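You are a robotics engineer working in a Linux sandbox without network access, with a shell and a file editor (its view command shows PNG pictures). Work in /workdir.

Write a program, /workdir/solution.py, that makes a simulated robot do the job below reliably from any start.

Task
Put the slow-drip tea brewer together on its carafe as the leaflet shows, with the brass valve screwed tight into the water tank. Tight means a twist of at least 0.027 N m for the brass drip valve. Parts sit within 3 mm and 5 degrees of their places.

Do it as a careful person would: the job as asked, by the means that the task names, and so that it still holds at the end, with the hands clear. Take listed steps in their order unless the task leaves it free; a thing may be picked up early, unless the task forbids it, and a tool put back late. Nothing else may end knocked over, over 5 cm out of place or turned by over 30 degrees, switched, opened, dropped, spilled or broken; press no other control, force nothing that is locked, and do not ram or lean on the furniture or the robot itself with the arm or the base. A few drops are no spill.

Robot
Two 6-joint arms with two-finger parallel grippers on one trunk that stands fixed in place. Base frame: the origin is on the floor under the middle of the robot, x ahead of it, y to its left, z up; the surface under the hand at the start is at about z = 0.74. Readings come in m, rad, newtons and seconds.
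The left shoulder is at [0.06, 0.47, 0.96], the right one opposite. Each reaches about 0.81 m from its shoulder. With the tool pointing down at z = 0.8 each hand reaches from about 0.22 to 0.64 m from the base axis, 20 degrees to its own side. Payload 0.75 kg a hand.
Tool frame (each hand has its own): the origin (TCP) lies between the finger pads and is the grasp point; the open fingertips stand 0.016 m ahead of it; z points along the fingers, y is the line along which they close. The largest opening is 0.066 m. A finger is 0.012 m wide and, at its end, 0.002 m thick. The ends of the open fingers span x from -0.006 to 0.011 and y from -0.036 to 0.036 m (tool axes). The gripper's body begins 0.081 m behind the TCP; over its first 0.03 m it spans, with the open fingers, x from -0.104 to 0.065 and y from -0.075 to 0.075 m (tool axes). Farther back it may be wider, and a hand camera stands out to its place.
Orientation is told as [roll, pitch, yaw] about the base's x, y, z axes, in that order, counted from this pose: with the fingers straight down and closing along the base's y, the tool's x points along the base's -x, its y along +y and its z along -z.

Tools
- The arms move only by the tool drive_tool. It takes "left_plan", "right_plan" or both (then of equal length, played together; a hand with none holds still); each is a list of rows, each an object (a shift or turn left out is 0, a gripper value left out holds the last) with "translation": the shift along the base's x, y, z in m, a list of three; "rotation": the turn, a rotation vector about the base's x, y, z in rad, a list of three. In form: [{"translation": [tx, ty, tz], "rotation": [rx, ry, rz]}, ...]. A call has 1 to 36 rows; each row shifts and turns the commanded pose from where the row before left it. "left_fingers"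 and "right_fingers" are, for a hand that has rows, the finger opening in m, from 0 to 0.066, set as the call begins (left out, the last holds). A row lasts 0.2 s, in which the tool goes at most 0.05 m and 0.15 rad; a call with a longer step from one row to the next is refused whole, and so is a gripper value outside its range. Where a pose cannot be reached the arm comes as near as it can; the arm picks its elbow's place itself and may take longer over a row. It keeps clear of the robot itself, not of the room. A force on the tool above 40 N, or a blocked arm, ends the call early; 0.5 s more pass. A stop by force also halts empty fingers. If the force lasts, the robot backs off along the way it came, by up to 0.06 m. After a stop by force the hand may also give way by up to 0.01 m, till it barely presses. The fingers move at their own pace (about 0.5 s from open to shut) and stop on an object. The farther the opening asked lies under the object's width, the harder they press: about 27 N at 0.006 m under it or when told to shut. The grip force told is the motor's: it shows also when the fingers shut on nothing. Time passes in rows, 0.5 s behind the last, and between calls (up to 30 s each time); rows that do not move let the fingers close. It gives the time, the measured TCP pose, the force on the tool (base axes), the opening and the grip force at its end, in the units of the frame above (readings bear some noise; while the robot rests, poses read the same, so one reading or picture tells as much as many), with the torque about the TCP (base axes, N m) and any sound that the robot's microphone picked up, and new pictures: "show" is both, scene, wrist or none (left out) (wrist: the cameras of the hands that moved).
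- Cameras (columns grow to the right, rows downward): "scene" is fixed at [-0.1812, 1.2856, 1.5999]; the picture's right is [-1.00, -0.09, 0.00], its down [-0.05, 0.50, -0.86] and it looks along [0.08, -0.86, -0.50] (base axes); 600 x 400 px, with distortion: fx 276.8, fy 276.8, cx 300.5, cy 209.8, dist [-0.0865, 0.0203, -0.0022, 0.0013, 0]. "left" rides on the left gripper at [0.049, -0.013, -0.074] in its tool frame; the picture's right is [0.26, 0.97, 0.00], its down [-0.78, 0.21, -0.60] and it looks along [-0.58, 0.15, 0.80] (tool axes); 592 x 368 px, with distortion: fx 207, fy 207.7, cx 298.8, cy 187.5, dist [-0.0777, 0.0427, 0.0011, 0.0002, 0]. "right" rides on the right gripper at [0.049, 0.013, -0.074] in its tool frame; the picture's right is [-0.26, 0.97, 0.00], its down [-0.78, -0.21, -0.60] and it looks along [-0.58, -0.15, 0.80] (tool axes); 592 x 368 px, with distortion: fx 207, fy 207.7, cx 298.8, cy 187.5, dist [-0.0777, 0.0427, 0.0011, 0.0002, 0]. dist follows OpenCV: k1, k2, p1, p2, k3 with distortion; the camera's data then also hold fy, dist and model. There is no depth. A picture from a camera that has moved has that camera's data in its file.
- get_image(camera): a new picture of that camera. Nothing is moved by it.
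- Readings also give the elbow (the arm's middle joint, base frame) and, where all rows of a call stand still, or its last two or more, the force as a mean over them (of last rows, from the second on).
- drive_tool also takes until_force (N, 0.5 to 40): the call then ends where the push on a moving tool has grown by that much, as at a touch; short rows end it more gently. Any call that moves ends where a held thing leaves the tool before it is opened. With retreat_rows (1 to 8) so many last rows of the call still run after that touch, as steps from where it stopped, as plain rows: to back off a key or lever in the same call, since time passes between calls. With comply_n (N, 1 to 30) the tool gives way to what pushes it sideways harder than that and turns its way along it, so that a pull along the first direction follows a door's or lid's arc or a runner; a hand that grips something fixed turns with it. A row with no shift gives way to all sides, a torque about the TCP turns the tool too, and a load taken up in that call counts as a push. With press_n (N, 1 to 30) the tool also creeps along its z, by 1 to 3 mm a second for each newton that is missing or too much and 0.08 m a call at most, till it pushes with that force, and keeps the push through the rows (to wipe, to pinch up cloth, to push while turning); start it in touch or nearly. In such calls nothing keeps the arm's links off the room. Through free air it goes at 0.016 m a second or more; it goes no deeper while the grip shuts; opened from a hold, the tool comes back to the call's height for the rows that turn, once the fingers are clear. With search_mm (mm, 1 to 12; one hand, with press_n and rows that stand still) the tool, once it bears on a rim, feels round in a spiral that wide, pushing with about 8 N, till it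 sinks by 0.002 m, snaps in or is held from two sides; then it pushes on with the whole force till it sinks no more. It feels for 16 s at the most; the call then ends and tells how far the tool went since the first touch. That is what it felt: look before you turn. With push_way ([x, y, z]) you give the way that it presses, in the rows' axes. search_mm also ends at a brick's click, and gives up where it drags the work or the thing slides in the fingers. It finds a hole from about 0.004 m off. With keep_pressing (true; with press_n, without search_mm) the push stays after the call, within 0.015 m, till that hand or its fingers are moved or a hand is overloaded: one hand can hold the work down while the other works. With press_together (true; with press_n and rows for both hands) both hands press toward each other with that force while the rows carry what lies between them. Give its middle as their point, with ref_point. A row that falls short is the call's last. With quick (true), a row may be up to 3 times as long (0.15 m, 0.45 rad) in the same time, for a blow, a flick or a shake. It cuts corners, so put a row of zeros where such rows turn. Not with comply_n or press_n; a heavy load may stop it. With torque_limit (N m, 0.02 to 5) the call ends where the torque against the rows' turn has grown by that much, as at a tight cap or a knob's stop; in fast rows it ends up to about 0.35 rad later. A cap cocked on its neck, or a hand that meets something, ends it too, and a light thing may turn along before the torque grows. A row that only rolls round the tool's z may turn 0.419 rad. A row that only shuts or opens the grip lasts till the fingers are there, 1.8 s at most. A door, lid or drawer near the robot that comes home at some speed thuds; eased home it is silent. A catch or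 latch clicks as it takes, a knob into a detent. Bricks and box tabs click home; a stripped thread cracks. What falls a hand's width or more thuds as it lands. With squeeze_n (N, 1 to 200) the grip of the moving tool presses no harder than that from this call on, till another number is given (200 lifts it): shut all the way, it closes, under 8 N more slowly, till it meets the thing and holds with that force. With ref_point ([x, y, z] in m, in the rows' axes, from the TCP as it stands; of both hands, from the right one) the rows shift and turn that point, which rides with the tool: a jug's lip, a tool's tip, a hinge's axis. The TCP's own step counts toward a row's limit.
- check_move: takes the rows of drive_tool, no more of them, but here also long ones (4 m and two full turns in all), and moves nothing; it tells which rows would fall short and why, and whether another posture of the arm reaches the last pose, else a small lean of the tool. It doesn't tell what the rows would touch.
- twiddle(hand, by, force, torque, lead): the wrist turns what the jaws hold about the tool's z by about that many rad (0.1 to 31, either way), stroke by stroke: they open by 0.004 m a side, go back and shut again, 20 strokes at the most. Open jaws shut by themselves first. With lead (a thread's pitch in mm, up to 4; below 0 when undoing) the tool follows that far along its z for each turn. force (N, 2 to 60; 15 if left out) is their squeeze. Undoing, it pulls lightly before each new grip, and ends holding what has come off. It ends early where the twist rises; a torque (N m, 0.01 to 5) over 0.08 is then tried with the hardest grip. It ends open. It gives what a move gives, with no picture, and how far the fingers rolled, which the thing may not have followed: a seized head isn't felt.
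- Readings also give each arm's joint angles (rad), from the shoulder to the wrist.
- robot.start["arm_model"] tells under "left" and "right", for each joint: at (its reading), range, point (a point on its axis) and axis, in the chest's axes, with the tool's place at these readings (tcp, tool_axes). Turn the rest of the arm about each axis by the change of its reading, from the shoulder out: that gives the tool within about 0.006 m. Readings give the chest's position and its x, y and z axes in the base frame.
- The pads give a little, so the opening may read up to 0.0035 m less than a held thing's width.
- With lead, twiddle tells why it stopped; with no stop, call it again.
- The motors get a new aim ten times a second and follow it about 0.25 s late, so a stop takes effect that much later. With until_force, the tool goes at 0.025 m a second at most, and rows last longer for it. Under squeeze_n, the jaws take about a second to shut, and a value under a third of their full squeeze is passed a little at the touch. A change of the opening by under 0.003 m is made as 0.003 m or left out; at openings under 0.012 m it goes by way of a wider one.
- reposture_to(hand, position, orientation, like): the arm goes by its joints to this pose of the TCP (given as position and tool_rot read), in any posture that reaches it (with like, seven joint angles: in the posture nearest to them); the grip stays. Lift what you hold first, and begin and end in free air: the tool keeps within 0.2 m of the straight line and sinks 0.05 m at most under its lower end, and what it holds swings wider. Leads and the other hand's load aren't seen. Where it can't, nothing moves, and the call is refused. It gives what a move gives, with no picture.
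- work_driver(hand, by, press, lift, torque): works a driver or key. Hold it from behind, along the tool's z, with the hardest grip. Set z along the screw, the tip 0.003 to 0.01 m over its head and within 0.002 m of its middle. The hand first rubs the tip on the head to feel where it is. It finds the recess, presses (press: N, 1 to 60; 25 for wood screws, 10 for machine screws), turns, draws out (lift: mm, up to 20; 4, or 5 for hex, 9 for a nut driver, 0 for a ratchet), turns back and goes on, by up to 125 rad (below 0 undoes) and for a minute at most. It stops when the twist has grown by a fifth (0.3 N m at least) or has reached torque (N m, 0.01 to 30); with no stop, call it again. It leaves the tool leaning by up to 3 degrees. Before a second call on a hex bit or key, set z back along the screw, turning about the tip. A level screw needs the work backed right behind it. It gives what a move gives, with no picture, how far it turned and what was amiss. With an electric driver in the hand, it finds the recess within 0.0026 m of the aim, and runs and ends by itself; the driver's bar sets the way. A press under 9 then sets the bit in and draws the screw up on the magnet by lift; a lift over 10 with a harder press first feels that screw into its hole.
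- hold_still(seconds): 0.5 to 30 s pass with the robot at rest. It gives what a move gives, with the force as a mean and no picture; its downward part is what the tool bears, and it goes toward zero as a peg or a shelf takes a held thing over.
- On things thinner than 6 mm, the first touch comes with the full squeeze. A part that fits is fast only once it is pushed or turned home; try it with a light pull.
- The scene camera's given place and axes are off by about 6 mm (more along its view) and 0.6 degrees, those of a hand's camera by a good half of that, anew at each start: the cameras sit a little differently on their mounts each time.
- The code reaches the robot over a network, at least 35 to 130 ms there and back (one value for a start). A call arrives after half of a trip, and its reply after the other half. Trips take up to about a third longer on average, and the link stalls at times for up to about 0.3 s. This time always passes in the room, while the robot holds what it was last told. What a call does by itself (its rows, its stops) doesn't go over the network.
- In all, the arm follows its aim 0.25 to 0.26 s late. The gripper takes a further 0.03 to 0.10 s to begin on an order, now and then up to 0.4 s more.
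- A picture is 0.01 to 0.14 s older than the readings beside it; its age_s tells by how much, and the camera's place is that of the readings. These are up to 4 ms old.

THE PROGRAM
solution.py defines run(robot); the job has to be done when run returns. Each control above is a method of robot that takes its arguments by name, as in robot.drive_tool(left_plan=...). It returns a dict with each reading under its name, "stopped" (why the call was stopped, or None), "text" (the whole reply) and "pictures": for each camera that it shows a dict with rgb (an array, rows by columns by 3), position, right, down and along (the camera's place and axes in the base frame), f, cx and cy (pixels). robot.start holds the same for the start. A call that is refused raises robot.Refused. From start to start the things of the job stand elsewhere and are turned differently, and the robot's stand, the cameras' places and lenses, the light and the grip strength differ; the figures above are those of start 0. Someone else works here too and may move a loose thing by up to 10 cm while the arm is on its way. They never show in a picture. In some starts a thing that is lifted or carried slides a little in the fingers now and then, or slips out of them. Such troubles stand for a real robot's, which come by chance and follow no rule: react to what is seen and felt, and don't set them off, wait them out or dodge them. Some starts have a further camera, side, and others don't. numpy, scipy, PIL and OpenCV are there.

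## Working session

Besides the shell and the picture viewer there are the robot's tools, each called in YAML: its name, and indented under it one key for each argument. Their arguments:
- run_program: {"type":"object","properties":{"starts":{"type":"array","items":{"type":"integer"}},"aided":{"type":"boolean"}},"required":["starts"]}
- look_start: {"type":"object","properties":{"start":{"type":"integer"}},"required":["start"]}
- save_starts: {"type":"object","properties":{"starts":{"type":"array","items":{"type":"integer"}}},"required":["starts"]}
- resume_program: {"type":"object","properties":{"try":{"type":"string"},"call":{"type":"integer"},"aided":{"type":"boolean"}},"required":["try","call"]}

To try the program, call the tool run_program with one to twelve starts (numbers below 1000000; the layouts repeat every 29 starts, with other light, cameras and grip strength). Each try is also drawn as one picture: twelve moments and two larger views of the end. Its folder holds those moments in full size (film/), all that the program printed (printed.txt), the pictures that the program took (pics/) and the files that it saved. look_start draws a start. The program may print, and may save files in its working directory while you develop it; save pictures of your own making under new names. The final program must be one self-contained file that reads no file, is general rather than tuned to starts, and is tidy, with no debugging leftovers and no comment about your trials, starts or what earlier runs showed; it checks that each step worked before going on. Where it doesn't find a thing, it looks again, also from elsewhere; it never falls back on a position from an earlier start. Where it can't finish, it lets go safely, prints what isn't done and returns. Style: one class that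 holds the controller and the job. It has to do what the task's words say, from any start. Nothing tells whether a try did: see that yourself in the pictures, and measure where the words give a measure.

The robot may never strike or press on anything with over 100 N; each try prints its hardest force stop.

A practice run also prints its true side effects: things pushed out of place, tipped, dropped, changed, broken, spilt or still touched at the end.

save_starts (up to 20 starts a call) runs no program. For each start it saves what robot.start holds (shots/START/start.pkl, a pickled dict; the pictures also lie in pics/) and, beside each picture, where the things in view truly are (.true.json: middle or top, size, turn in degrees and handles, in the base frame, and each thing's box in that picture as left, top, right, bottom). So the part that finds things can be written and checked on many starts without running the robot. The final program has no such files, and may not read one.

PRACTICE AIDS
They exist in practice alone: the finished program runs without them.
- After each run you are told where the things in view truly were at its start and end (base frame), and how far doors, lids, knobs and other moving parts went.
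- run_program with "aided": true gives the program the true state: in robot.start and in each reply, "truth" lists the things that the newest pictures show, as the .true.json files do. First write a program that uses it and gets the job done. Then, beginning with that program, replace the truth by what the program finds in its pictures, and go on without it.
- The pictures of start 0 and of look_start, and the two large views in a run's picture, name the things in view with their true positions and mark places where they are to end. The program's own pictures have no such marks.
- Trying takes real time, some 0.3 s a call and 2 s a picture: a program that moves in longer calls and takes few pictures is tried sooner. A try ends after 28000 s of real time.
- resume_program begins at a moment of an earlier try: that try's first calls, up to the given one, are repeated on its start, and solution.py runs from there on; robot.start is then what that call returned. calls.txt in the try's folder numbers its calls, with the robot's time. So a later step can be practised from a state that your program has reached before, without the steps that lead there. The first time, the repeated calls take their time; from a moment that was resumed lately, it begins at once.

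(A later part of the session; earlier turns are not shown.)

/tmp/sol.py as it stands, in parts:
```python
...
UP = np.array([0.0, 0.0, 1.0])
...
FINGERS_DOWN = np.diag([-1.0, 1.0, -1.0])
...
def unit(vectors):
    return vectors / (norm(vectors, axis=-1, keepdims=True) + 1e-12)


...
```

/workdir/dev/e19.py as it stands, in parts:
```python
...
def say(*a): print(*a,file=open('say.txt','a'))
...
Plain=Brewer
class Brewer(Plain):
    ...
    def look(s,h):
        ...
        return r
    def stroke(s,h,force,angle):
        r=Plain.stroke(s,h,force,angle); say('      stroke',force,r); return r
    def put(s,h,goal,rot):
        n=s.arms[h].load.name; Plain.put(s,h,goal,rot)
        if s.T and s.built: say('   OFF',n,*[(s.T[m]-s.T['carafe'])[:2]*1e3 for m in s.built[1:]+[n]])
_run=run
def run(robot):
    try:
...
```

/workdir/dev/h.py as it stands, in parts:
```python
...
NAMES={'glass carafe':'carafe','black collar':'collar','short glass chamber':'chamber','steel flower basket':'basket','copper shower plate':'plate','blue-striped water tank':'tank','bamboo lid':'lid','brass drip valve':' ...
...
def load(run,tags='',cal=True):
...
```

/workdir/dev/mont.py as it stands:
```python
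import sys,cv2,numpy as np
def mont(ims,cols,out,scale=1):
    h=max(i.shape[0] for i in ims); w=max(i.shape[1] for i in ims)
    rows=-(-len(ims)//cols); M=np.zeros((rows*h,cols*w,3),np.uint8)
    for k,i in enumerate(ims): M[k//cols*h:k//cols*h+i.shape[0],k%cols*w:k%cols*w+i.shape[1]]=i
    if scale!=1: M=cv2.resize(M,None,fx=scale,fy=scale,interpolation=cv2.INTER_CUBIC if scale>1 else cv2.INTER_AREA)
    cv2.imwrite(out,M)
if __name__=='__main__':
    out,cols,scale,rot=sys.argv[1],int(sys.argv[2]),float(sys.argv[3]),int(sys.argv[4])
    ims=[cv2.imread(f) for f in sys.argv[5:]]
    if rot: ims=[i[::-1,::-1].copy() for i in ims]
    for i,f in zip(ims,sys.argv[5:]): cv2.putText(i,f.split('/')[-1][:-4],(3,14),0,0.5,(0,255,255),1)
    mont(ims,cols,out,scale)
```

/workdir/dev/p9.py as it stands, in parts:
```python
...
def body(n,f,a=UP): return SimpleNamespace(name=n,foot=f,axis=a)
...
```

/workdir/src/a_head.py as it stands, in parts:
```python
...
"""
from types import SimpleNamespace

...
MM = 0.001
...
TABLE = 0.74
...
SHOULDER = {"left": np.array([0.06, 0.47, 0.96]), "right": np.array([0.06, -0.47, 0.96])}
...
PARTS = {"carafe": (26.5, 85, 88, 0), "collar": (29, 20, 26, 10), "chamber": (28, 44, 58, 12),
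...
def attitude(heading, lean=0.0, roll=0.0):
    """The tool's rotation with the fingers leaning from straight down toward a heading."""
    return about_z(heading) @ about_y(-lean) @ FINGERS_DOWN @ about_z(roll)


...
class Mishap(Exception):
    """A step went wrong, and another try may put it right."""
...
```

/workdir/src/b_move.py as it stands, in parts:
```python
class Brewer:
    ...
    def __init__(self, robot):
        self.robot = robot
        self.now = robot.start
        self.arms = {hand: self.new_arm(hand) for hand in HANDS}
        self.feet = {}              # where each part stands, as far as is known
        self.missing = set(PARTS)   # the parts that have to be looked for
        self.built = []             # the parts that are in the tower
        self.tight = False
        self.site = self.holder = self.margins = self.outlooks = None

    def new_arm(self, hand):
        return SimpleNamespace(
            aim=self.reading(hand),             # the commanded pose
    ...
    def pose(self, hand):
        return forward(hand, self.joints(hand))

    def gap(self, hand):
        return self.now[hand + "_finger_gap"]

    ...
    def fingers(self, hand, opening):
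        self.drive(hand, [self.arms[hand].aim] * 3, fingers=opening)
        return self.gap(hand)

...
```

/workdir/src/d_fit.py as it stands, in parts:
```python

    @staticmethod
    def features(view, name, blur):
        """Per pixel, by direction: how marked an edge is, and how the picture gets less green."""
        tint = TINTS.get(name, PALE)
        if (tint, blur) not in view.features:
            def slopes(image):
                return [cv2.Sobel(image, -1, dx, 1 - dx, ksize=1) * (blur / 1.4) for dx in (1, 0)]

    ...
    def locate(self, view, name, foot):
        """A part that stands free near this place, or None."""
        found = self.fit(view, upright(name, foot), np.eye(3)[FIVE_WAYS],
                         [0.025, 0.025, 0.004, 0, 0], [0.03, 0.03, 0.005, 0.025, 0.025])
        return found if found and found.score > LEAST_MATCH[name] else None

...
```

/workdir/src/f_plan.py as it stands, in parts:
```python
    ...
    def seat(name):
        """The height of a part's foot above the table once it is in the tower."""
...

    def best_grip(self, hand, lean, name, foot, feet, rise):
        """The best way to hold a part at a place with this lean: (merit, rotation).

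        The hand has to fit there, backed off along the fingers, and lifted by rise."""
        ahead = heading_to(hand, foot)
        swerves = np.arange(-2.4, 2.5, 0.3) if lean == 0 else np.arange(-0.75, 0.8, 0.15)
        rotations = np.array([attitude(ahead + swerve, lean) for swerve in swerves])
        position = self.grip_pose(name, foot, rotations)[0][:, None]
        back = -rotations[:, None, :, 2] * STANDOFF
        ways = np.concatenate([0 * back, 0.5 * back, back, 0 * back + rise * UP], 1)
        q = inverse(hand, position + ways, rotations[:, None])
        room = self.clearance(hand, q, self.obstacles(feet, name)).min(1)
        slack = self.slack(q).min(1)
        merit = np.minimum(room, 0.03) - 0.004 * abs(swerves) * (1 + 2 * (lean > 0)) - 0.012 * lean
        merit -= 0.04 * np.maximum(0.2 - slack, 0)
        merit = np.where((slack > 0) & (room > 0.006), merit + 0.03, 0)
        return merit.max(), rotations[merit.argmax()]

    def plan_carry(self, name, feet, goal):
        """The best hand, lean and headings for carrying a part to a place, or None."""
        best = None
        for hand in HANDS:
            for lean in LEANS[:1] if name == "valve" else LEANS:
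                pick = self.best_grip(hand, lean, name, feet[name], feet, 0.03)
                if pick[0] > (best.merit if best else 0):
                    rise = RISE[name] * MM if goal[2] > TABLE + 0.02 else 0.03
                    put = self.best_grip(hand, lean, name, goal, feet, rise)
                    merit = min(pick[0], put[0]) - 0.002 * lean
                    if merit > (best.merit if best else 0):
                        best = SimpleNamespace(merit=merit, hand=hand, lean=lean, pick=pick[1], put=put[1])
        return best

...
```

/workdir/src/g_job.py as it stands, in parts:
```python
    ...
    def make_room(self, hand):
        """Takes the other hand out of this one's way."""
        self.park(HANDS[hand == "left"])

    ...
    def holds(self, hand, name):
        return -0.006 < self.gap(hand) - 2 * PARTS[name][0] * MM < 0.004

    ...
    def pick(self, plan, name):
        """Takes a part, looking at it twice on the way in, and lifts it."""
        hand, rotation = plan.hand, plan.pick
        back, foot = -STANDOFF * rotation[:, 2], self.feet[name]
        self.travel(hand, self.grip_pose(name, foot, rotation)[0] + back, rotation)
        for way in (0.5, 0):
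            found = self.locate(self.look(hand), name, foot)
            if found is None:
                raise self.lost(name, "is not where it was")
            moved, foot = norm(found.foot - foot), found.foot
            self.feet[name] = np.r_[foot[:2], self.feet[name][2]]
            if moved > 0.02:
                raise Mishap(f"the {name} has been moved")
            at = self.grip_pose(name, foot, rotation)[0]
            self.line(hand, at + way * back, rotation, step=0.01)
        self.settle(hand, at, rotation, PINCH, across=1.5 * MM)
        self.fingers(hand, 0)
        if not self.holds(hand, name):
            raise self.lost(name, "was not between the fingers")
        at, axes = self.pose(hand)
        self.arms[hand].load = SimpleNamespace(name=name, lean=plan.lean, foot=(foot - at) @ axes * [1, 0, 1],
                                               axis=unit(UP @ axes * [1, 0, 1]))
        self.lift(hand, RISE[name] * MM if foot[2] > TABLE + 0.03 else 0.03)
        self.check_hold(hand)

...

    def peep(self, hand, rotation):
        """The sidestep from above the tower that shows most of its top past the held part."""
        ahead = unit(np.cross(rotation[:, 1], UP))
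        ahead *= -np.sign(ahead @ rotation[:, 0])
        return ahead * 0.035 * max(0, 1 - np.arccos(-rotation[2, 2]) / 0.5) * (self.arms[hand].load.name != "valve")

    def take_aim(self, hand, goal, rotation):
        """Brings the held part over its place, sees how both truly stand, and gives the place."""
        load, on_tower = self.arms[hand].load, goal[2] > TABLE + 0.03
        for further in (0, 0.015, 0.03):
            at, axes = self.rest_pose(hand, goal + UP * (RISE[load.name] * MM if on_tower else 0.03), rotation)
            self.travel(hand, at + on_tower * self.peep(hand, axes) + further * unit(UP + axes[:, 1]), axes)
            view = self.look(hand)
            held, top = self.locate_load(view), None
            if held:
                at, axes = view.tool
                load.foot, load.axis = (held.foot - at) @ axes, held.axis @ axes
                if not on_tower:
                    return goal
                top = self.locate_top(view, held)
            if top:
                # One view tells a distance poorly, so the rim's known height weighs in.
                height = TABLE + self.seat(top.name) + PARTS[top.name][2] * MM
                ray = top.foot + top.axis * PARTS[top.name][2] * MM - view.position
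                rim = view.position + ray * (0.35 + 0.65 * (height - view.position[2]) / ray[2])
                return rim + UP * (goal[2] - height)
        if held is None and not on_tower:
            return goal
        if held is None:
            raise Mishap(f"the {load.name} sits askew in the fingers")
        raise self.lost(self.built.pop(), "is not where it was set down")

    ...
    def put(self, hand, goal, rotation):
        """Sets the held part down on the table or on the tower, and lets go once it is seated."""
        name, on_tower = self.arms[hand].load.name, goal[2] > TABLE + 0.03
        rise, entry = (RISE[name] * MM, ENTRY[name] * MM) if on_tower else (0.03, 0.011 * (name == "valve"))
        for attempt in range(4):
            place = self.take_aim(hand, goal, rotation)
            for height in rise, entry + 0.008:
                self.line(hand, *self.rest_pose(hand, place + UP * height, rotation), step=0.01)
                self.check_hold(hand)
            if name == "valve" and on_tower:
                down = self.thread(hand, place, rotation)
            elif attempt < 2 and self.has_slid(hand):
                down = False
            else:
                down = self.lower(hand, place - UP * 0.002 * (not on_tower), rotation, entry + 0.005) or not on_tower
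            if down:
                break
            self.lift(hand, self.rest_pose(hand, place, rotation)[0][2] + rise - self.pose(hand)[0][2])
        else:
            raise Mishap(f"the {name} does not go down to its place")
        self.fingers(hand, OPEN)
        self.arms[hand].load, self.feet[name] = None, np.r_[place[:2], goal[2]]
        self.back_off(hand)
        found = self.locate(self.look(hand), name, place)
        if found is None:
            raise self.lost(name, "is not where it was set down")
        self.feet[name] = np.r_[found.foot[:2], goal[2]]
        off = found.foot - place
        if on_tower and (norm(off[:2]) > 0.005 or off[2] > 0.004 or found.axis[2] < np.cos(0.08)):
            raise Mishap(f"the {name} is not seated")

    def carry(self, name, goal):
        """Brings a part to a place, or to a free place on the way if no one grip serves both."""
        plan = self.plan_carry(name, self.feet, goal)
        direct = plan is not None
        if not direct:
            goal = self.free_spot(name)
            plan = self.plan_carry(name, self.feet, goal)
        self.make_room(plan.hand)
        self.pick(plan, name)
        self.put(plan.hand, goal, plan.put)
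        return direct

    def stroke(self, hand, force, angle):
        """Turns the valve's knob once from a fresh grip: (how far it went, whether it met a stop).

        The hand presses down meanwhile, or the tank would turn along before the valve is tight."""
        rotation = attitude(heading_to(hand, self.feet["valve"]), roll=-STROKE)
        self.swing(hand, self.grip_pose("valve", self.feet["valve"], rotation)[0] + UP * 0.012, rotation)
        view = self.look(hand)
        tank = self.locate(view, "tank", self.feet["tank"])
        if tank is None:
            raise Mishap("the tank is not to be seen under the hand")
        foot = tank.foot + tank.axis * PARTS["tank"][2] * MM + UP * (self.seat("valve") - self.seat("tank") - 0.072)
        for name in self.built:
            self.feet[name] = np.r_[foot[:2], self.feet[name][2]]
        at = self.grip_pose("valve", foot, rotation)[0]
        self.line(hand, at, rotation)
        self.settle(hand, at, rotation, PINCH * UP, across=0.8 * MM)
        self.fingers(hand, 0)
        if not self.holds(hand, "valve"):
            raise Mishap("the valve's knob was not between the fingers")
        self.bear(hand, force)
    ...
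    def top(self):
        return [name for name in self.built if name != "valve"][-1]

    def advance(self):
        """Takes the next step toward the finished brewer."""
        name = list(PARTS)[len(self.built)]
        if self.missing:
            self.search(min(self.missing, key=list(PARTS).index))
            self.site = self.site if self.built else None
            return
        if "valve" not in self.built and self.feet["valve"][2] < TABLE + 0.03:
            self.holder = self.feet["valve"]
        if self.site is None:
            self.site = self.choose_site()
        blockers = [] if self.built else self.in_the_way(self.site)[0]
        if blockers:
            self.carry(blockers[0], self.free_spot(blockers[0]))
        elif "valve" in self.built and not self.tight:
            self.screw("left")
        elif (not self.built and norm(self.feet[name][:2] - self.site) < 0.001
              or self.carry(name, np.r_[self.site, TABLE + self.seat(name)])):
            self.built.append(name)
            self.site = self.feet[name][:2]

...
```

View /workdir/pics/m.png

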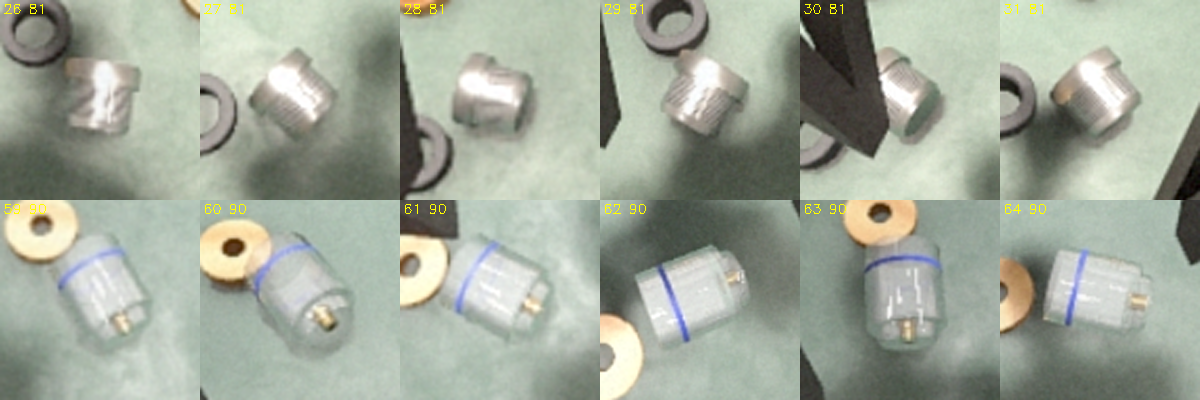

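```bash
cd /workdir/dev; cat > q12.py <<'E'
from h import *
for run in sorted(sum([glob.glob(f'/workdir/runs/{r}_start*') for r in sys.argv[1].split(',')],[])):
    log=pickle.load(open(run+'/log.pkl','rb'))[0]; txt=open(run+'/printed.txt').read()
    for c,row,rest in re.findall(r"call (\d+) drive_tool \['in row (\d+) \(\w+ hand\): the held thing(.*)",txt):
        c=int(c); pk=[l for l in log if l[4]['call']<c and l[0][:4]=='pick'][-1]; n=pk[0].split()[1]; h=pk[1]
        R=Rotation.from_euler('xyz',pk[3][h+'_tool_rot']).as_matrix()@FINGERS_DOWN; y=R[:,1]; x=unit(np.cross(y,UP))
        get=lambda l:[t for t in l[2]['truth'] if NAMES.get(t['name'])==n]
        a=get(pk)[0]; z=[get(l)[0] for l in log if l[4]['call']>c and get(l) and l[0][:4] in('sear','pick')]
        if z: d=(np.array(z[0]['centre'])-a['centre'])*1e3; print(run[-11:],n,'lean %.2f'%np.arccos(-R[2,2]),'calls since look',c-pk[4]['call'],'row',row,'thud'*('thud' in rest),'ahead %.0f side %.0f'%(d@x,d@y),'tilt',z[0]['tilt'])
E
python q12.py 034,038,039
```

```text
034_start24 carafe lean 0.13 calls since look 7 row 1  ahead -17 side 6 tilt 0
034_start35 collar lean 0.05 calls since look 5 row 4  ahead 1 side 14 tilt 0
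034_start35 collar lean 0.05 calls since look 5 row 5  ahead 10 side -15 tilt 0
034_start46 valve lean 0.01 calls since look 5 row 5  ahead 0 side -1 tilt 0
034_start50 plate lean 0.32 calls since look 6 row 6 thud ahead 30 side -51 tilt 0
034_start55 tank lean 0.43 calls since look 5 row 4  ahead 3 side 2 tilt 0
038_start24 basket lean 0.05 calls since look 3 row 5  ahead -11 side 1 tilt 0
/038_start5 collar lean 0.02 calls since look 4 row 1  ahead -1 side -16 tilt 0
039_start12 collar lean 0.07 calls since look 3 row 5  ahead 2 side 17 tilt 0
039_start12 tank lean 0.55 calls since look 4 row 9 thud ahead 2 side 88 tilt 90
039_start14 chamber lean 0.53 calls since look 4 row 1  ahead -2 side -1 tilt 0
039_start14 plate lean 0.01 calls since look 3 row 5  ahead -1 side 3 tilt 0
039_start14 valve lean 0.01 calls since look 3 row 5  ahead -0 side 1 tilt 0
/039_start9 basket lean 0.04 calls since look 4 row 6  ahead -42 side 24 tilt 0
/039_start9 basket lean 0.04 calls since look 5 row 5  ahead 30 side 66 tilt 81
```

```bash
cd /workdir; python - <<'E'
s=open('src/a_head.py').read()
s=s.replace("from types import SimpleNamespace","from collections import Counter\nfrom types import SimpleNamespace")
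open('src/a_head.py','w').write(s)

s=open('src/b_move.py').read()
s=s.replace('''        self.tight = False
''','''        self.tight = False
        self.drift = np.zeros(2)    # how far the tower's top is off the carafe's axis
        self.plumb = {}             # where each hand finds that axis
        self.tries = Counter()      # how often each grip has been used
''')
open('src/b_move.py','w').write(s)

s=open('src/d_fit.py').read()
s=s.rstrip()+'''

    def rim(self, view, body):
        """The middle of a tower part's top. One view tells a distance poorly, so its known height weighs in."""
        tall = PARTS[body.name][2] * MM
        ray = body.foot + body.axis * tall - view.position
        return view.position + ray * (0.35 + 0.65 * (TABLE + self.seat(body.name) + tall - view.position[2]) / ray[2])
'''
open('src/d_fit.py','w').write(s)

s=open('src/f_plan.py').read()
s=s.replace('''    def best_grip(self''','''    @staticmethod
    def peep(name, rotation):
        """The sidestep from above the tower that shows most of its top past the held part."""
        share = np.maximum(1 - np.arccos(-rotation[..., 2, 2:]) / 0.5, 0) * (name != "valve")
        return 0.035 * share * unit(np.cross(rotation[..., 1], UP))

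    def best_grip(self''')
s=s.replace('''        ways = np.concatenate([0 * back, 0.5 * back, back, 0 * back + rise * UP], 1)
''','''        aside = self.peep(name, rotations)[:, None] * (foot[2] > TABLE + 0.03)
        ways = np.concatenate([0 * back, 0.5 * back, back, 0 * back + rise * UP, aside + rise * UP], 1)
''')
s=s.replace('''                    merit = min(pick[0], put[0]) - 0.002 * lean
''','''                    merit = (min(pick[0], put[0]) - 0.002 * lean) * 0.7 ** max(self.tries[name, hand, lean] - 1, 0)
''')
open('src/f_plan.py','w').write(s)

s=open('src/g_job.py').read()
s=s.replace("return -0.006 < self.gap(hand)","return -0.004 < self.gap(hand)")
s=s.replace('''        self.fingers(hand, 0)
        if not self.holds(hand, name):''','''        self.fingers(hand, (2 * PARTS[name][0] - 6) * MM)
        if not self.holds(hand, name):''')
i=s.index("    def peep("); j=s.index("    def take_aim(")
s=s[:i]+s[j:]
s=s.replace("self.peep(hand, axes) + further * unit(UP + axes[:, 1])","self.peep(load.name, axes) + further * unit(0.3 * UP + axes[:, 1])")
i=s.index("                # One view tells"); j=s.index("        if held is None and not on_tower")
s=s[:i]+'''                return self.rim(view, top) + UP * (self.seat(load.name) - self.seat(top.name) - PARTS[top.name][2] * MM)
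'''+s[j:]
s=s.replace('''            place = self.take_aim(hand, goal, rotation)
''','''            # Each part has some play on the one below; that is used to keep the tower plumb.
            pull = -0.8 * self.drift * (on_tower and attempt == 0 and name != "valve")
            pull *= min(1, 0.0007 / (norm(pull) + 1e-9))
            place = self.take_aim(hand, goal, rotation) + np.r_[pull, 0]
''')
s=s.replace('''        found = self.locate(self.look(hand), name, place)
''','''        view = self.look(hand)
        found = self.locate(view, name, place)
''')
s=s.replace('''            raise Mishap(f"the {name} is not seated")
''','''            raise Mishap(f"the {name} is not seated")
        if name == "carafe":
            self.plumb = {hand: self.rim(view, found)[:2]}
        elif on_tower and name != "valve":
            middle = self.rim(view, found)[:2]
            self.drift = middle - self.plumb.setdefault(hand, middle - self.drift - pull)
''')
s=s.replace('''        self.make_room(plan.hand)
''','''        self.tries[name, plan.hand, plan.lean] += 1
        self.make_room(plan.hand)
''')
s=s.replace('''        foot = tank.foot + tank.axis * PARTS["tank"][2] * MM + UP * (self.seat("valve") - self.seat("tank") - 0.072)
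''','''        foot = self.rim(view, tank) + UP * (self.seat("valve") - self.seat("tank") - 0.072)
''')
s=s.replace('''            self.site = self.site if self.built else None
''','''            if not self.built:
                self.site, self.plumb = None, {}
''')
open('src/g_job.py','w').write(s)

s=open('dev/e19.py').read()
s=s.replace('''    def stroke(s,h,force,angle):
        r=Plain.stroke(s,h,force,angle); say('      stroke',force,r); return r
''','''    def stroke(s,h,force,angle):
        s.P=[]; r=Plain.stroke(s,h,force,angle); u=unit(s.site-SHOULDER[h][:2]); M=np.array([[*u,0],[-u[1],u[0],0],UP])*1e3
        say('      stroke',force,r,'moves',*[M@(p-s.P[0]) for p in s.P[1:]]); return r
    def bear(s,h,f):
        tip=lambda:s.pose(h)[0]+s.pose(h)[1][:,2]*0.009
        s.P.append(tip()); Plain.bear(s,h,f); s.P.append(tip())
''').replace("say('   OFF',n,","say('   OFF',n,'est',s.drift*1e3,")
s=s.replace("_run=run","_said=set()\ndef print(*a,**k):\n    import builtins\n    if k or str(a) not in _said: builtins.print(*a,**k)\n    _said.add(str(a))\n_run=run")
open('dev/e19.py','w').write(s)
E
./mk.sh dev/e19.py; cd dev; python - <<'E'
from h import *
R=attitude(0.3,0.1); print(Brewer.peep('collar',R),Brewer.peep('collar',np.array([R,R])))
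E
```

```text
1358 solution.py
[ 0.  0. -0.] [[ 0.  0. -0.]
 [ 0.  0. -0.]]
```

```bash
cd /workdir && ls && ls src dev && wc -l src/*.py && cat mk.sh && cat src/a_head.py src/b_move.py
```

```text
dev
lay.py
mk.sh
pics
runs
shots
solution.py
src
src_033
start0
dev:
an1.py
an10.py
an11.py
an12.py
an13.py
an14.py
an2.py
an3.py
an4.py
an5.py
an6.py
an7.py
an8.py
an9.py
base.py
cal0.pkl
cal11.pkl
cam.py
e1.py
e10.py
e11.py
e12.py
e13.py
e14.py
e15.py
e16.py
e17.py
e18.py
e19.py
e2.py
e3.py
e4.py
e5.py
e6.py
e7.py
e8.py
e9.py
eng.py
fing.pkl
fingfit.pkl
h.py
idx.py
kin.py
layouts.py
mkres.py
mont.py
obs0.pkl
p1.py
p10.py
p11.py
p12.py
p13.py
p14.py
p2.py
p3.py
p4.py
p5.py
p6.py
p7.py
p8.py
p9.py
poses0.pkl
q0.py
q1.py
q10.py
q11.py
q12.py
q2.py
q3.py
q4.py
q5.py
q6.py
q7.py
q8.py
q9.py
show.py
v1.py
v2.py
x1.py
x10.py
x2.py
x3.py
x4.py
x5.py
x6.py
x7.py
x8.py
x9.py

src:
a_head.py
b_move.py
c_see.py
d_fit.py
e_find.py
f_plan.py
g_job.py
  230 src/a_head.py
  150 src/b_move.py
   69 src/c_see.py
  157 src/d_fit.py
  198 src/e_find.py
  197 src/f_plan.py
  298 src/g_job.py
 1299 total
#!/bin/sh
cd /workdir; cat src/[a-y]_*.py $1 > solution.py; python -c "compile(open('solution.py').read(),'s','exec')"; python -m pyflakes solution.py 2>/dev/null | head; wc -l solution.py
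"""Stacks the slow-drip tea brewer on its carafe and screws the valve in.

Lengths are in metres and angles in radians, except in the tables marked mm.
A pose is a pair (position, rotation matrix) in the base frame.
"""
from collections import Counter
from types import SimpleNamespace

import cv2
import numpy as np
from numpy.linalg import norm
from scipy.optimize import least_squares, linear_sum_assignment
from scipy.spatial.transform import Rotation

MM = 0.001
UP = np.array([0.0, 0.0, 1.0])
TABLE = 0.74

# The arms.
HANDS = ("left", "right")
SHOULDER = {"left": np.array([0.06, 0.47, 0.96]), "right": np.array([0.06, -0.47, 0.96])}
UPPER_ARM, ELBOW_OFFSET, FOREARM, WRIST = 0.3, 0.0595, 0.3, 0.1998
FINGERS_DOWN = np.diag([-1.0, 1.0, -1.0])
OPEN = 0.066
FRICTION_BAND = np.array([2.7, 19, 7.7, 2.1, 3.3, 2.3]) * 1e-3     # how far each joint trails its aim
STIFFNESS = np.array([200, 280])                            # of shoulder and elbow, N m / rad

# Outline of a finger near its tip (mm, tool frame, y from the inner face).
FINGER_EDGES = (((-2.1, 0.1, 13.2), (-17.2, 4.3, -27.7), 24),
                ((6.3, 0.0, 15.4), (1.2, -0.1, 15.2), 5),
                ((13.7, 13.7, -11.6), (8.8, 2.9, 13.2), 20))
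FINGER_HULL = ((-1.1, 0, 15.3), (8.2, 0, 15.4), (8.2, 1.7, 15.4), (-24, 6, -46), (-20, 6, -75),
               (17.4, 21.7, -30), (26, 6, -46), (26, 30, -46), (24, 32, -68))
# Points on the hand for keeping it clear (mm, tool frame, one side; fingers from the inner face).
FINGER_POINTS = ((-1, 2, 15), (8, 2, 15), (-7, 9, 0), (11, 9, 0), (-13, 15, -15), (14, 15, -15),
                 (-18, 22, -30), (17, 22, -30), (-24, 30, -46), (28, 30, -46), (28, 4, -46),
                 (-24, 42, -65), (28, 42, -65))
BODY_POINTS = ((-45, 75, -81), (0, 75, -81), (35, 75, -81), (-45, 75, -111), (35, 75, -111),
               (-60, 45, -81), (-104, 35, -81), (-104, 0, -81), (-70, 0, -81), (-104, 35, -130),
               (45, 45, -81), (65, 32, -74), (65, 0, -74), (65, 32, -115), (65, 0, -115),
               (40, 30, -150), (40, 30, -190), (0, 45, -150), (0, 45, -190), (-40, 30, -170))
MOUNT_DOUBT = np.array([0.004, 0.004, 0.006, 0.005, 0.005, 0.005])

# The hand cameras: place (mm) and turn (degrees about x, y, z) in the tool frame.
CAMERA = {"left": ((48.5, -13, -74), (-36.66, 0, 75.15)),
          "right": ((48.5, 13, -74), (-36.66, 0, 104.85))}
PINCH = np.array([3, 0, 9]) * MM      # the middle of the pads near the fingertips

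# The parts in the leaflet's order (mm from the foot): the radius that is gripped, the
# height of the grip, the whole height, and how far the foot sinks into the part below.
PARTS = {"carafe": (26.5, 85, 88, 0), "collar": (29, 20, 26, 10), "chamber": (28, 44, 58, 12),
         "basket": (28, 42, 46, 32), "plate": (28, 17.5, 21, 7), "tank": (28, 56, 70, 10),
         "valve": (8, 93, 104, 0), "lid": (29, 16, 19, 7)}
# How the parts look (mm). Walls are (radius, bottom, top), circles (radius, height, the half
# that shows). Two weights follow: for any edge there, and for the tint's rise outward across it.
NEAR, WHOLE, FAR = 1, 0, -1
GLASS = ("carafe", "chamber", "tank")
PALE, RED, YELLOW = (0.5, -0.8, 0.5), (1, -0.7, -0.3), (0.5, 0.5, -1)
TINTS = {"plate": RED, "lid": RED, "valve": YELLOW}
WALLS = {
    "carafe": ((27.6, 77, 88, 0.4, -0.4), (44.7, 8, 45, 0.5, 0)),
    "collar": ((28.9, 11, 25.3, 0.8, 0),),
    "chamber": ((27.9, 13, 58, 0.6, 0),),
    "basket": ((28, 32, 46, 0.6, -0.3), (22.7, 2, 32, 0.3, 0)),
    "plate": ((28, 7, 21, 0.5, -0.7),),
    "tank": ((28.2, 11, 70, 0.6, 0),),
    "valve": ((8, 85, 103, 0.6, -0.6), (2.5, 15, 84, 0.2, -0.5), (8, 11, 13, 0.4, -0.6)),
    "lid": ((29, 7, 18.5, 0.6, -0.6),)}
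CIRCLES = {
    "carafe": ((27.6, 88, WHOLE, 0.5, -0.6), (24.4, 87.7, WHOLE, 0.6, 0.6), (41.4, 4.3, FAR, 0.5, -0.5),
               (43.5, -0.5, NEAR, 0.5, -0.3)),
    "collar": ((28.9, 25.3, WHOLE, 1, 0), (28.7, 10.7, NEAR, 0.7, 0.2), (19.2, 26, WHOLE, 0.3, 0.1),
               (17.3, 24.3, WHOLE, 0.6, 0.4), (17.3, 0.5, FAR, 0.7, 0)),
    "chamber": ((27.7, 57.8, WHOLE, 0.5, -0.5), (25, 56.9, WHOLE, 0.5, 0.6), (25.1, 16.1, FAR, 0.5, -0.6),
                (11.9, 15.7, WHOLE, 0.5, 0.6), (28.1, 12.6, NEAR, 0.6, -0.4)),
    "basket": ((28, 46, WHOLE, 0.6, -0.5), (23.6, 45, WHOLE, 0.7, 0.5), (28, 31.8, NEAR, 0.7, 0)),
    "plate": ((28, 21.1, FAR, 0.6, -0.6), (28, 21.2, NEAR, 0.7, -0.3), (27.9, 6.4, NEAR, 0.4, -0.7),
              (23.4, 21.1, WHOLE, 0.5, -0.2), (21.9, 19.3, WHOLE, 0.5, -0.5), (21.7, 4.3, FAR, 0.5, 0.4)),
    "tank": ((28, 70.1, WHOLE, 0.5, -0.5), (25.2, 69.3, WHOLE, 0.5, 0.5), (28.6, 49.9, WHOLE, 0.8, 0),
             (28.5, 53.9, WHOLE, 0.8, 0), (25.5, 13.1, FAR, 0.5, -0.5), (8.6, 13.5, WHOLE, 0.6, 0.5),
             (28.3, 10.1, NEAR, 0.6, -0.4)),
    "valve": ((6.6, 103.7, FAR, 0.5, -0.8), (6.5, 104.6, NEAR, 0.4, -0.2), (7.2, 84, NEAR, 0.4, -0.6),
              (8, 11.3, WHOLE, 0.4, -0.7)),
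    "lid": ((29, 18.2, FAR, 0.6, -0.6), (29, 18.6, NEAR, 0.7, -0.3), (28.9, 7.2, NEAR, 0.5, -0.6),
            (9.6, 19.1, WHOLE, 1, 0), (9.1, 3.6, FAR, 0.4, 0.3))}
# Colours against the table's (log red / green, log blue / green, log green): mean and spread.
COLOURS = {"table": ((0, 0, -0.3), (0.04, 0.035, 1)), "glass": ((0.09, 0.07, 0.05), (0.04, 0.035, 0.4)),
           "black": ((0.15, 0.1, -0.9), (0.05, 0.05, 0.55)), "flowers": ((0.17, 0.4, -0.8), (0.08, 0.18, 0.7)),
           "copper": ((0.6, -0.35, -0.3), (0.2, 0.2, 0.6)), "bamboo": ((0.25, -0.2, 0.1), (0.14, 0.15, 0.45)),
           "brass": ((0.35, -0.7, -0.4), (0.15, 0.25, 0.7))}
# What shows of each part from above: a ring of one colour (inner and outer radius, height; mm).
PATCHES = {"carafe": ("glass", 0, 39, 4), "collar": ("black", 17, 28, 22), "chamber": ("glass", 12, 26, 14),
           "basket": ("flowers", 0, 19, 36), "plate": ("copper", 0, 26, 16), "tank": ("glass", 10, 26, 12),
           "valve": ("bamboo", 9, 26, 10), "lid": ("bamboo", 11, 27, 18)}
# The least match that counts as seeing a part.
LEAST_MATCH = {"carafe": 0.42, "collar": 0.55, "chamber": 0.42, "basket": 0.55, "plate": 0.55, "tank": 0.42,
               "valve": 0.6, "lid": 0.7}
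# Where the left hand looks first (the right one mirrors it): x, y, z, lean and swerve.
SURVEY = ((0.3, 0.3, 1.02, -0.3, -1), (0.33, 0.28, 1.0, -0.3, 0), (0.38, 0.2, 0.97, -0.3, 0.5),
          (0.32, 0.12, 1.0, -0.25, 0), (0.33, -0.02, 0.97, 0.15, 0.3), (0.4, 0.12, 0.95, 0.3, -0.5),
          (0.48, 0.1, 0.97, 0.15, 0), (0.54, 0.3, 1.02, -0.1, 1), (0.52, 0.28, 0.99, -0.1, 0),
          (0.47, 0.4, 0.97, 0, -0.6))
PARKING = {"left": np.array([0.3, 0.55, 1.08]), "right": np.array([0.3, -0.55, 1.08])}
FIVE_WAYS = [0, 1, 2, 0, 1]         # a round part shifts along three axes and turns about two
CELL = 0.005
GROUND = np.stack(np.meshgrid(np.arange(0.12, 0.9, CELL), np.arange(-0.6, 0.7, CELL), [0], indexing="ij"), -1)[:, :, 0]
VALVE_SEAT = 174.5          # the valve's foot where its thread takes hold (mm)
# How far above its seat a part clears the tower, and where it first could touch it (mm).
RISE = {"collar": 28, "chamber": 30, "basket": 48, "plate": 25, "tank": 28, "valve": 78, "lid": 58}
ENTRY = {"collar": 10, "chamber": 12, "basket": 32, "plate": 7, "tank": 10, "valve": 8, "lid": 45}
CARAFE_SWEEP = 0.078        # the carafe's radius with its handle, whichever way that points
STANDOFF = 0.05             # how far the hand stands back along its fingers to look at a part
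STROKE = 2.5                # the wrist turns the valve from minus this angle to plus it
TWIST = 0.045               # N m; well over what counts as tight
LEANS = (0, 0.15, 0.3, 0.42, 0.54, 0.64, 0.74)
JOINT_RANGE = np.array([[-2, -1.2, 0.55, -1.2, 0.25, -2.7], [2, 1.2, 2.6, 1.2, 2.1, 2.7]])


def turn(vector):
    return Rotation.from_rotvec(vector).as_matrix()


def turn_between(a, b):
    return Rotation.from_matrix(b @ a.T).as_rotvec()


def about(axis, angle):
    i, j = (axis + 1) % 3, (axis + 2) % 3
    matrix = np.zeros(np.shape(angle) + (3, 3))
    matrix[..., axis, axis] = 1
    matrix[..., i, i] = matrix[..., j, j] = np.cos(angle)
    matrix[..., j, i], matrix[..., i, j] = np.sin(angle), -np.sin(angle)
    return matrix


def about_y(angle):
    return about(1, angle)


def about_z(angle):
    return about(2, angle)


def unit(vectors):
    return vectors / (norm(vectors, axis=-1, keepdims=True) + 1e-12)


def attitude(heading, lean=0.0, roll=0.0):
    """The tool's rotation with the fingers leaning from straight down toward a heading."""
    return about_z(heading) @ about_y(-lean) @ FINGERS_DOWN @ about_z(roll)


def heading_to(hand, point):
    x, y = point[:2] - SHOULDER[hand][:2]
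    return np.arctan2(y, x)


def forward(hand, q):
    """The tool's pose at the joint angles q, for one set of angles or for many."""
    upper = about_z(q[..., 0]) @ about_y(q[..., 1])
    fore = upper @ about_y(q[..., 2])
    tool = fore @ about_z(q[..., 3]) @ about_y(q[..., 4]) @ about_z(q[..., 5])
    wrist = SHOULDER[hand] + upper @ [ELBOW_OFFSET, 0, UPPER_ARM] + FOREARM * fore[..., 2]
    return wrist + WRIST * tool[..., 2], tool


def inverse(hand, position, rotation):
    """The joint angles (elbow up) for poses; out of reach the elbow comes out straight."""
    upper, offset = np.hypot(UPPER_ARM, ELBOW_OFFSET), np.arctan2(ELBOW_OFFSET, UPPER_ARM)
    x, y, z = np.moveaxis(position - WRIST * rotation[..., 2] - SHOULDER[hand], -1, 0)
    cosine = (x * x + y * y + z * z - upper ** 2 - FOREARM ** 2) / (2 * upper * FOREARM)
    bend = np.arccos(np.clip(cosine, -1, 1))
    waist = np.arctan2(y, x)
    lift = np.arctan2(np.hypot(x, y), z) - offset
    lift = lift - np.arctan2(FOREARM * np.sin(bend), upper + FOREARM * np.cos(bend))
    m = about_y(-lift - bend - offset) @ about_z(-waist) @ rotation
    return np.stack([waist, lift, bend + offset, np.arctan2(m[..., 1, 2], m[..., 0, 2]),
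                     np.arccos(np.clip(m[..., 2, 2], -1, 1)), np.arctan2(m[..., 2, 1], -m[..., 2, 0])], -1)


def project(view, points):
    """Pixels of points in a view; what the camera cannot see lands outside the picture."""
    local = (points - view.position) @ view.axes
    depth = np.maximum(local[..., 2], 0.002)
    x, y = local[..., 0] / depth, local[..., 1] / depth
    k1, k2, p1, p2, k3 = view.dist
    r2 = np.minimum(x * x + y * y, 3.2)
    scale = 1 + r2 * (k1 + r2 * (k2 + r2 * k3))
    u = x * scale + 2 * p1 * x * y + p2 * (r2 + 2 * x * x)
    v = y * scale + p1 * (r2 + 2 * y * y) + 2 * p2 * x * y
    return np.stack([u, v], -1) * view.focal + view.centre


def project_edges(view, points, tangents):
    """Pixels of points on edges, and the edges' normals in the picture."""
    pixels = project(view, points)
    along = unit(project(view, points + 1e-4 * tangents) - pixels)
    return pixels, along[..., ::-1] * [-1, 1]


def sample(image, pixels):
    """The image's values between its pixels, and zero outside it."""
    flat = pixels.reshape(-1, 2).astype(np.float32)
    count = len(flat)
    flat = np.vstack([flat, np.zeros((1024 - count % 1024, 2), np.float32)]).reshape(-1, 1024, 2)
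    values = cv2.remap(image, flat, None, cv2.INTER_LINEAR)
    return values.reshape(flat.size // 2, -1)[:count].reshape(pixels.shape[:-1] + image.shape[2:])


def lattice(*axes):
    return np.stack(np.meshgrid(*axes, indexing="ij"), -1).reshape(-1, len(axes))


def circle(centre, radius, count=16):
    angles = np.arange(count) * 2 * np.pi / count
    return centre + radius * np.c_[np.cos(angles), np.sin(angles), 0 * angles]


def upright(name, foot):
    return SimpleNamespace(name=name, foot=foot, axis=UP)


class Mishap(Exception):
    """A step went wrong, and another try may put it right."""


class Trouble(Exception):
    """The job cannot go on."""


class Brewer:
    """The controller of both arms and the job."""

    def __init__(self, robot):
        self.robot = robot
        self.now = robot.start
        self.arms = {hand: self.new_arm(hand) for hand in HANDS}
        self.feet = {}              # where each part stands, as far as is known
        self.missing = set(PARTS)   # the parts that have to be looked for
        self.built = []             # the parts that are in the tower
        self.tight = False
        self.drift = np.zeros(2)    # how far the tower's top is off the carafe's axis
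        self.plumb = {}             # where each hand finds that axis
        self.tries = Counter()      # how often each grip has been used
        self.site = self.holder = self.margins = self.outlooks = None

    def new_arm(self, hand):
        return SimpleNamespace(
            aim=self.reading(hand),             # the commanded pose
            offsets=np.zeros(6),                # true joint angles less the read ones
            mount=np.zeros(6),                  # shift and turn of the camera on the hand
            trail=np.zeros((6, 2)),             # per joint: sag and friction beyond the usual
            doubt=np.array([np.diag([0.003, 0.15 * band]) ** 2 for band in FRICTION_BAND]),
            way=np.zeros(6),                    # the way that each joint last went
            anchored=False, load=None)

    # ------------------------------------------------------------------ moving

    def reading(self, hand):
        rotation = Rotation.from_euler("xyz", self.now[hand + "_tool_rot"]).as_matrix()
        return np.array(self.now[hand + "_position"]), rotation @ FINGERS_DOWN

    def joints(self, hand):
        return inverse(hand, *self.reading(hand)) + self.arms[hand].offsets

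    def pose(self, hand):
        return forward(hand, self.joints(hand))

    def gap(self, hand):
        return self.now[hand + "_finger_gap"]

    def drive(self, hand, aims, fingers=None, **options):
        """Sends the commanded pose through these poses, one row each."""
        arm, rows = self.arms[hand], []
        position, rotation = arm.aim
        for next_position, next_rotation in aims:
            shift, spin = next_position - position, turn_between(rotation, next_rotation)
            parts = int(max(norm(shift) / 0.048, norm(spin) / 0.145)) + 1
            shift, spin = np.round(shift / parts, 4), np.round(spin / parts, 3)
            rows += [{"translation": list(shift), "rotation": list(spin)}] * parts
            position, rotation = position + parts * shift, turn(parts * spin) @ rotation
        arm.aim = position, rotation
        if fingers is not None:
            options[hand + "_fingers"] = fingers
        for first in range(0, len(rows), 36):
            self.now = self.robot.drive_tool(**{hand + "_plan": rows[first:first + 36]}, **options)
            if self.now["stopped"] or any("out of reach" in key for key in self.now):
                for side, each in self.arms.items():
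                    each.aim, each.way, each.anchored = self.reading(side), np.zeros(6), False
                return False
        return True

    def trail(self, hand, q):
        """How far the joints' aims must lead them at q: (sag, friction band)."""
        reach = ELBOW_OFFSET * np.cos(q[1]) + UPPER_ARM * np.sin(q[1]) + FOREARM * np.sin(q[1] + q[2])
        sag = np.array([0, 2 - 56 * reach, -7, 0, -5.3 * np.sin(q[1] + q[2] + q[4]), 0]) * 1e-3
        band = FRICTION_BAND * [1, 0.4 + 1.5 * reach, 1, 1, 1, 1]
        return np.array([sag, band]) + self.arms[hand].trail.T

    def anchor(self, hand):
        """Makes the commanded pose known by giving it outright; only in free air."""
        arm, q = self.arms[hand], inverse(hand, *self.reading(hand))
        position, rotation = forward(hand, q + self.trail(hand, q)[0])
        position = np.round(position, 4)
        angles = np.round(Rotation.from_matrix(rotation @ FINGERS_DOWN).as_euler("xyz"), 3)
        self.now = self.robot.reposture_to(hand=hand, position=list(position), orientation=list(angles),
                                           like=list(self.now[hand + "_joint angles"]))
        arm.aim = position, Rotation.from_euler("xyz", angles).as_matrix() @ FINGERS_DOWN
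        arm.way, arm.anchored = np.zeros(6), True

    def follow(self, hand, path, learn=True, **options):
        """Leads the joints along a path, aiming ahead of each by its sag and friction."""
        arm, aims = self.arms[hand], []
        start = last = self.joints(hand)
        run = np.zeros(6)
        for q in path:
            sag, band = self.trail(hand, q)
            way = np.where(abs(q - last) > 0.001, np.sign(q - last), arm.way)
            if (abs(way - arm.way) * band).max() > 0.012 and not aims:
                aims.append(last + sag + (arm.way + 0.75 * (way - arm.way)) * band)
            run = np.where(way == arm.way, run, 0) + abs(q - last)
            aims.append(q + sag + way * band)
            arm.way, last = way, q
        done = self.drive(hand, [forward(hand, q - arm.offsets) for q in aims], **options)
        if done and learn:
            self.learn_trail(arm, last - self.joints(hand), run, norm((last - start)[:3]))
        return done

    def learn_trail(self, arm, missed, run, travel):
        """One Kalman step per joint on its sag and its friction band."""
        for j in np.flatnonzero(run > 0.001):
            arm.doubt[j] += np.diag([0.0005 + 0.004 * min(travel, 1), 0.0002]) ** 2
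            weights = np.array([1.0, arm.way[j]])
            gain = arm.doubt[j] @ weights / (weights @ arm.doubt[j] @ weights + 0.0035 ** 2)
            arm.trail[j] += gain * np.clip(missed[j], -0.008, 0.008)
            arm.doubt[j] -= np.outer(gain, weights @ arm.doubt[j])

    def line(self, hand, position, rotation, step=0.015, **options):
        """Moves the tool straight to a pose."""
        start, axes = self.pose(hand)
        spin = turn_between(axes, rotation)
        count = int(max(norm(position - start) / step, norm(spin) / 0.1)) + 1
        path = [inverse(hand, start + t * (position - start), turn(t * spin) @ axes)
                for t in np.arange(1, count + 1) / count]
        return self.follow(hand, path, **options)

    def swing(self, hand, position, rotation):
        """Moves to a pose with all joints turning evenly."""
        start, end = self.joints(hand), inverse(hand, position, rotation)
        count = int(max(abs(end - start)[:3].max() / 0.07, abs(end - start).max() / 0.12)) + 1
        return self.follow(hand, np.linspace(start, end, count + 1)[1:])

    def settle(self, hand, position, rotation, point=np.zeros(3), across=0.9 * MM, height=2.5 * MM):
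        """Corrects until a point that rides with the tool is where the pose would put it."""
        for _ in range(5):
            at, axes = self.pose(hand)
            miss = at + axes @ point - position - rotation @ point
            if norm(miss[:2]) < across and abs(miss[2]) < height:
                return
            self.line(hand, position + UP * miss[2] * (abs(miss[2]) < height), rotation)

    def fingers(self, hand, opening):
        self.drive(hand, [self.arms[hand].aim] * 3, fingers=opening)
        return self.gap(hand)

    def bear(self, hand, force):
        """Makes the soft arm press straight down with about this force, or not at all."""
        arm, q = self.arms[hand], inverse(hand, *self.reading(hand))
        sag, band = self.trail(hand, q)
        levers = (forward(hand, q)[0][2] - forward(hand, q + 1e-4 * np.eye(6))[0][:, 2]) / 1e-4
        aim = q + sag
        aim[1:3] += force * levers[1:3] / STIFFNESS + [band[1] * (force > 0), 0]
        arm.way = np.zeros(6)
        self.drive(hand, zip(*forward(hand, np.linspace(inverse(hand, *arm.aim), aim, 3)[1:])))

    def roll(self, hand, angle, step, **options):
        """Turns the last joint alone to this angle."""
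        start = inverse(hand, *self.arms[hand].aim)
        path = np.linspace(start, np.r_[start[:5], angle], int(abs(angle - start[5]) / step) + 2)
        return self.drive(hand, zip(*forward(hand, path[1:])), **options)
```

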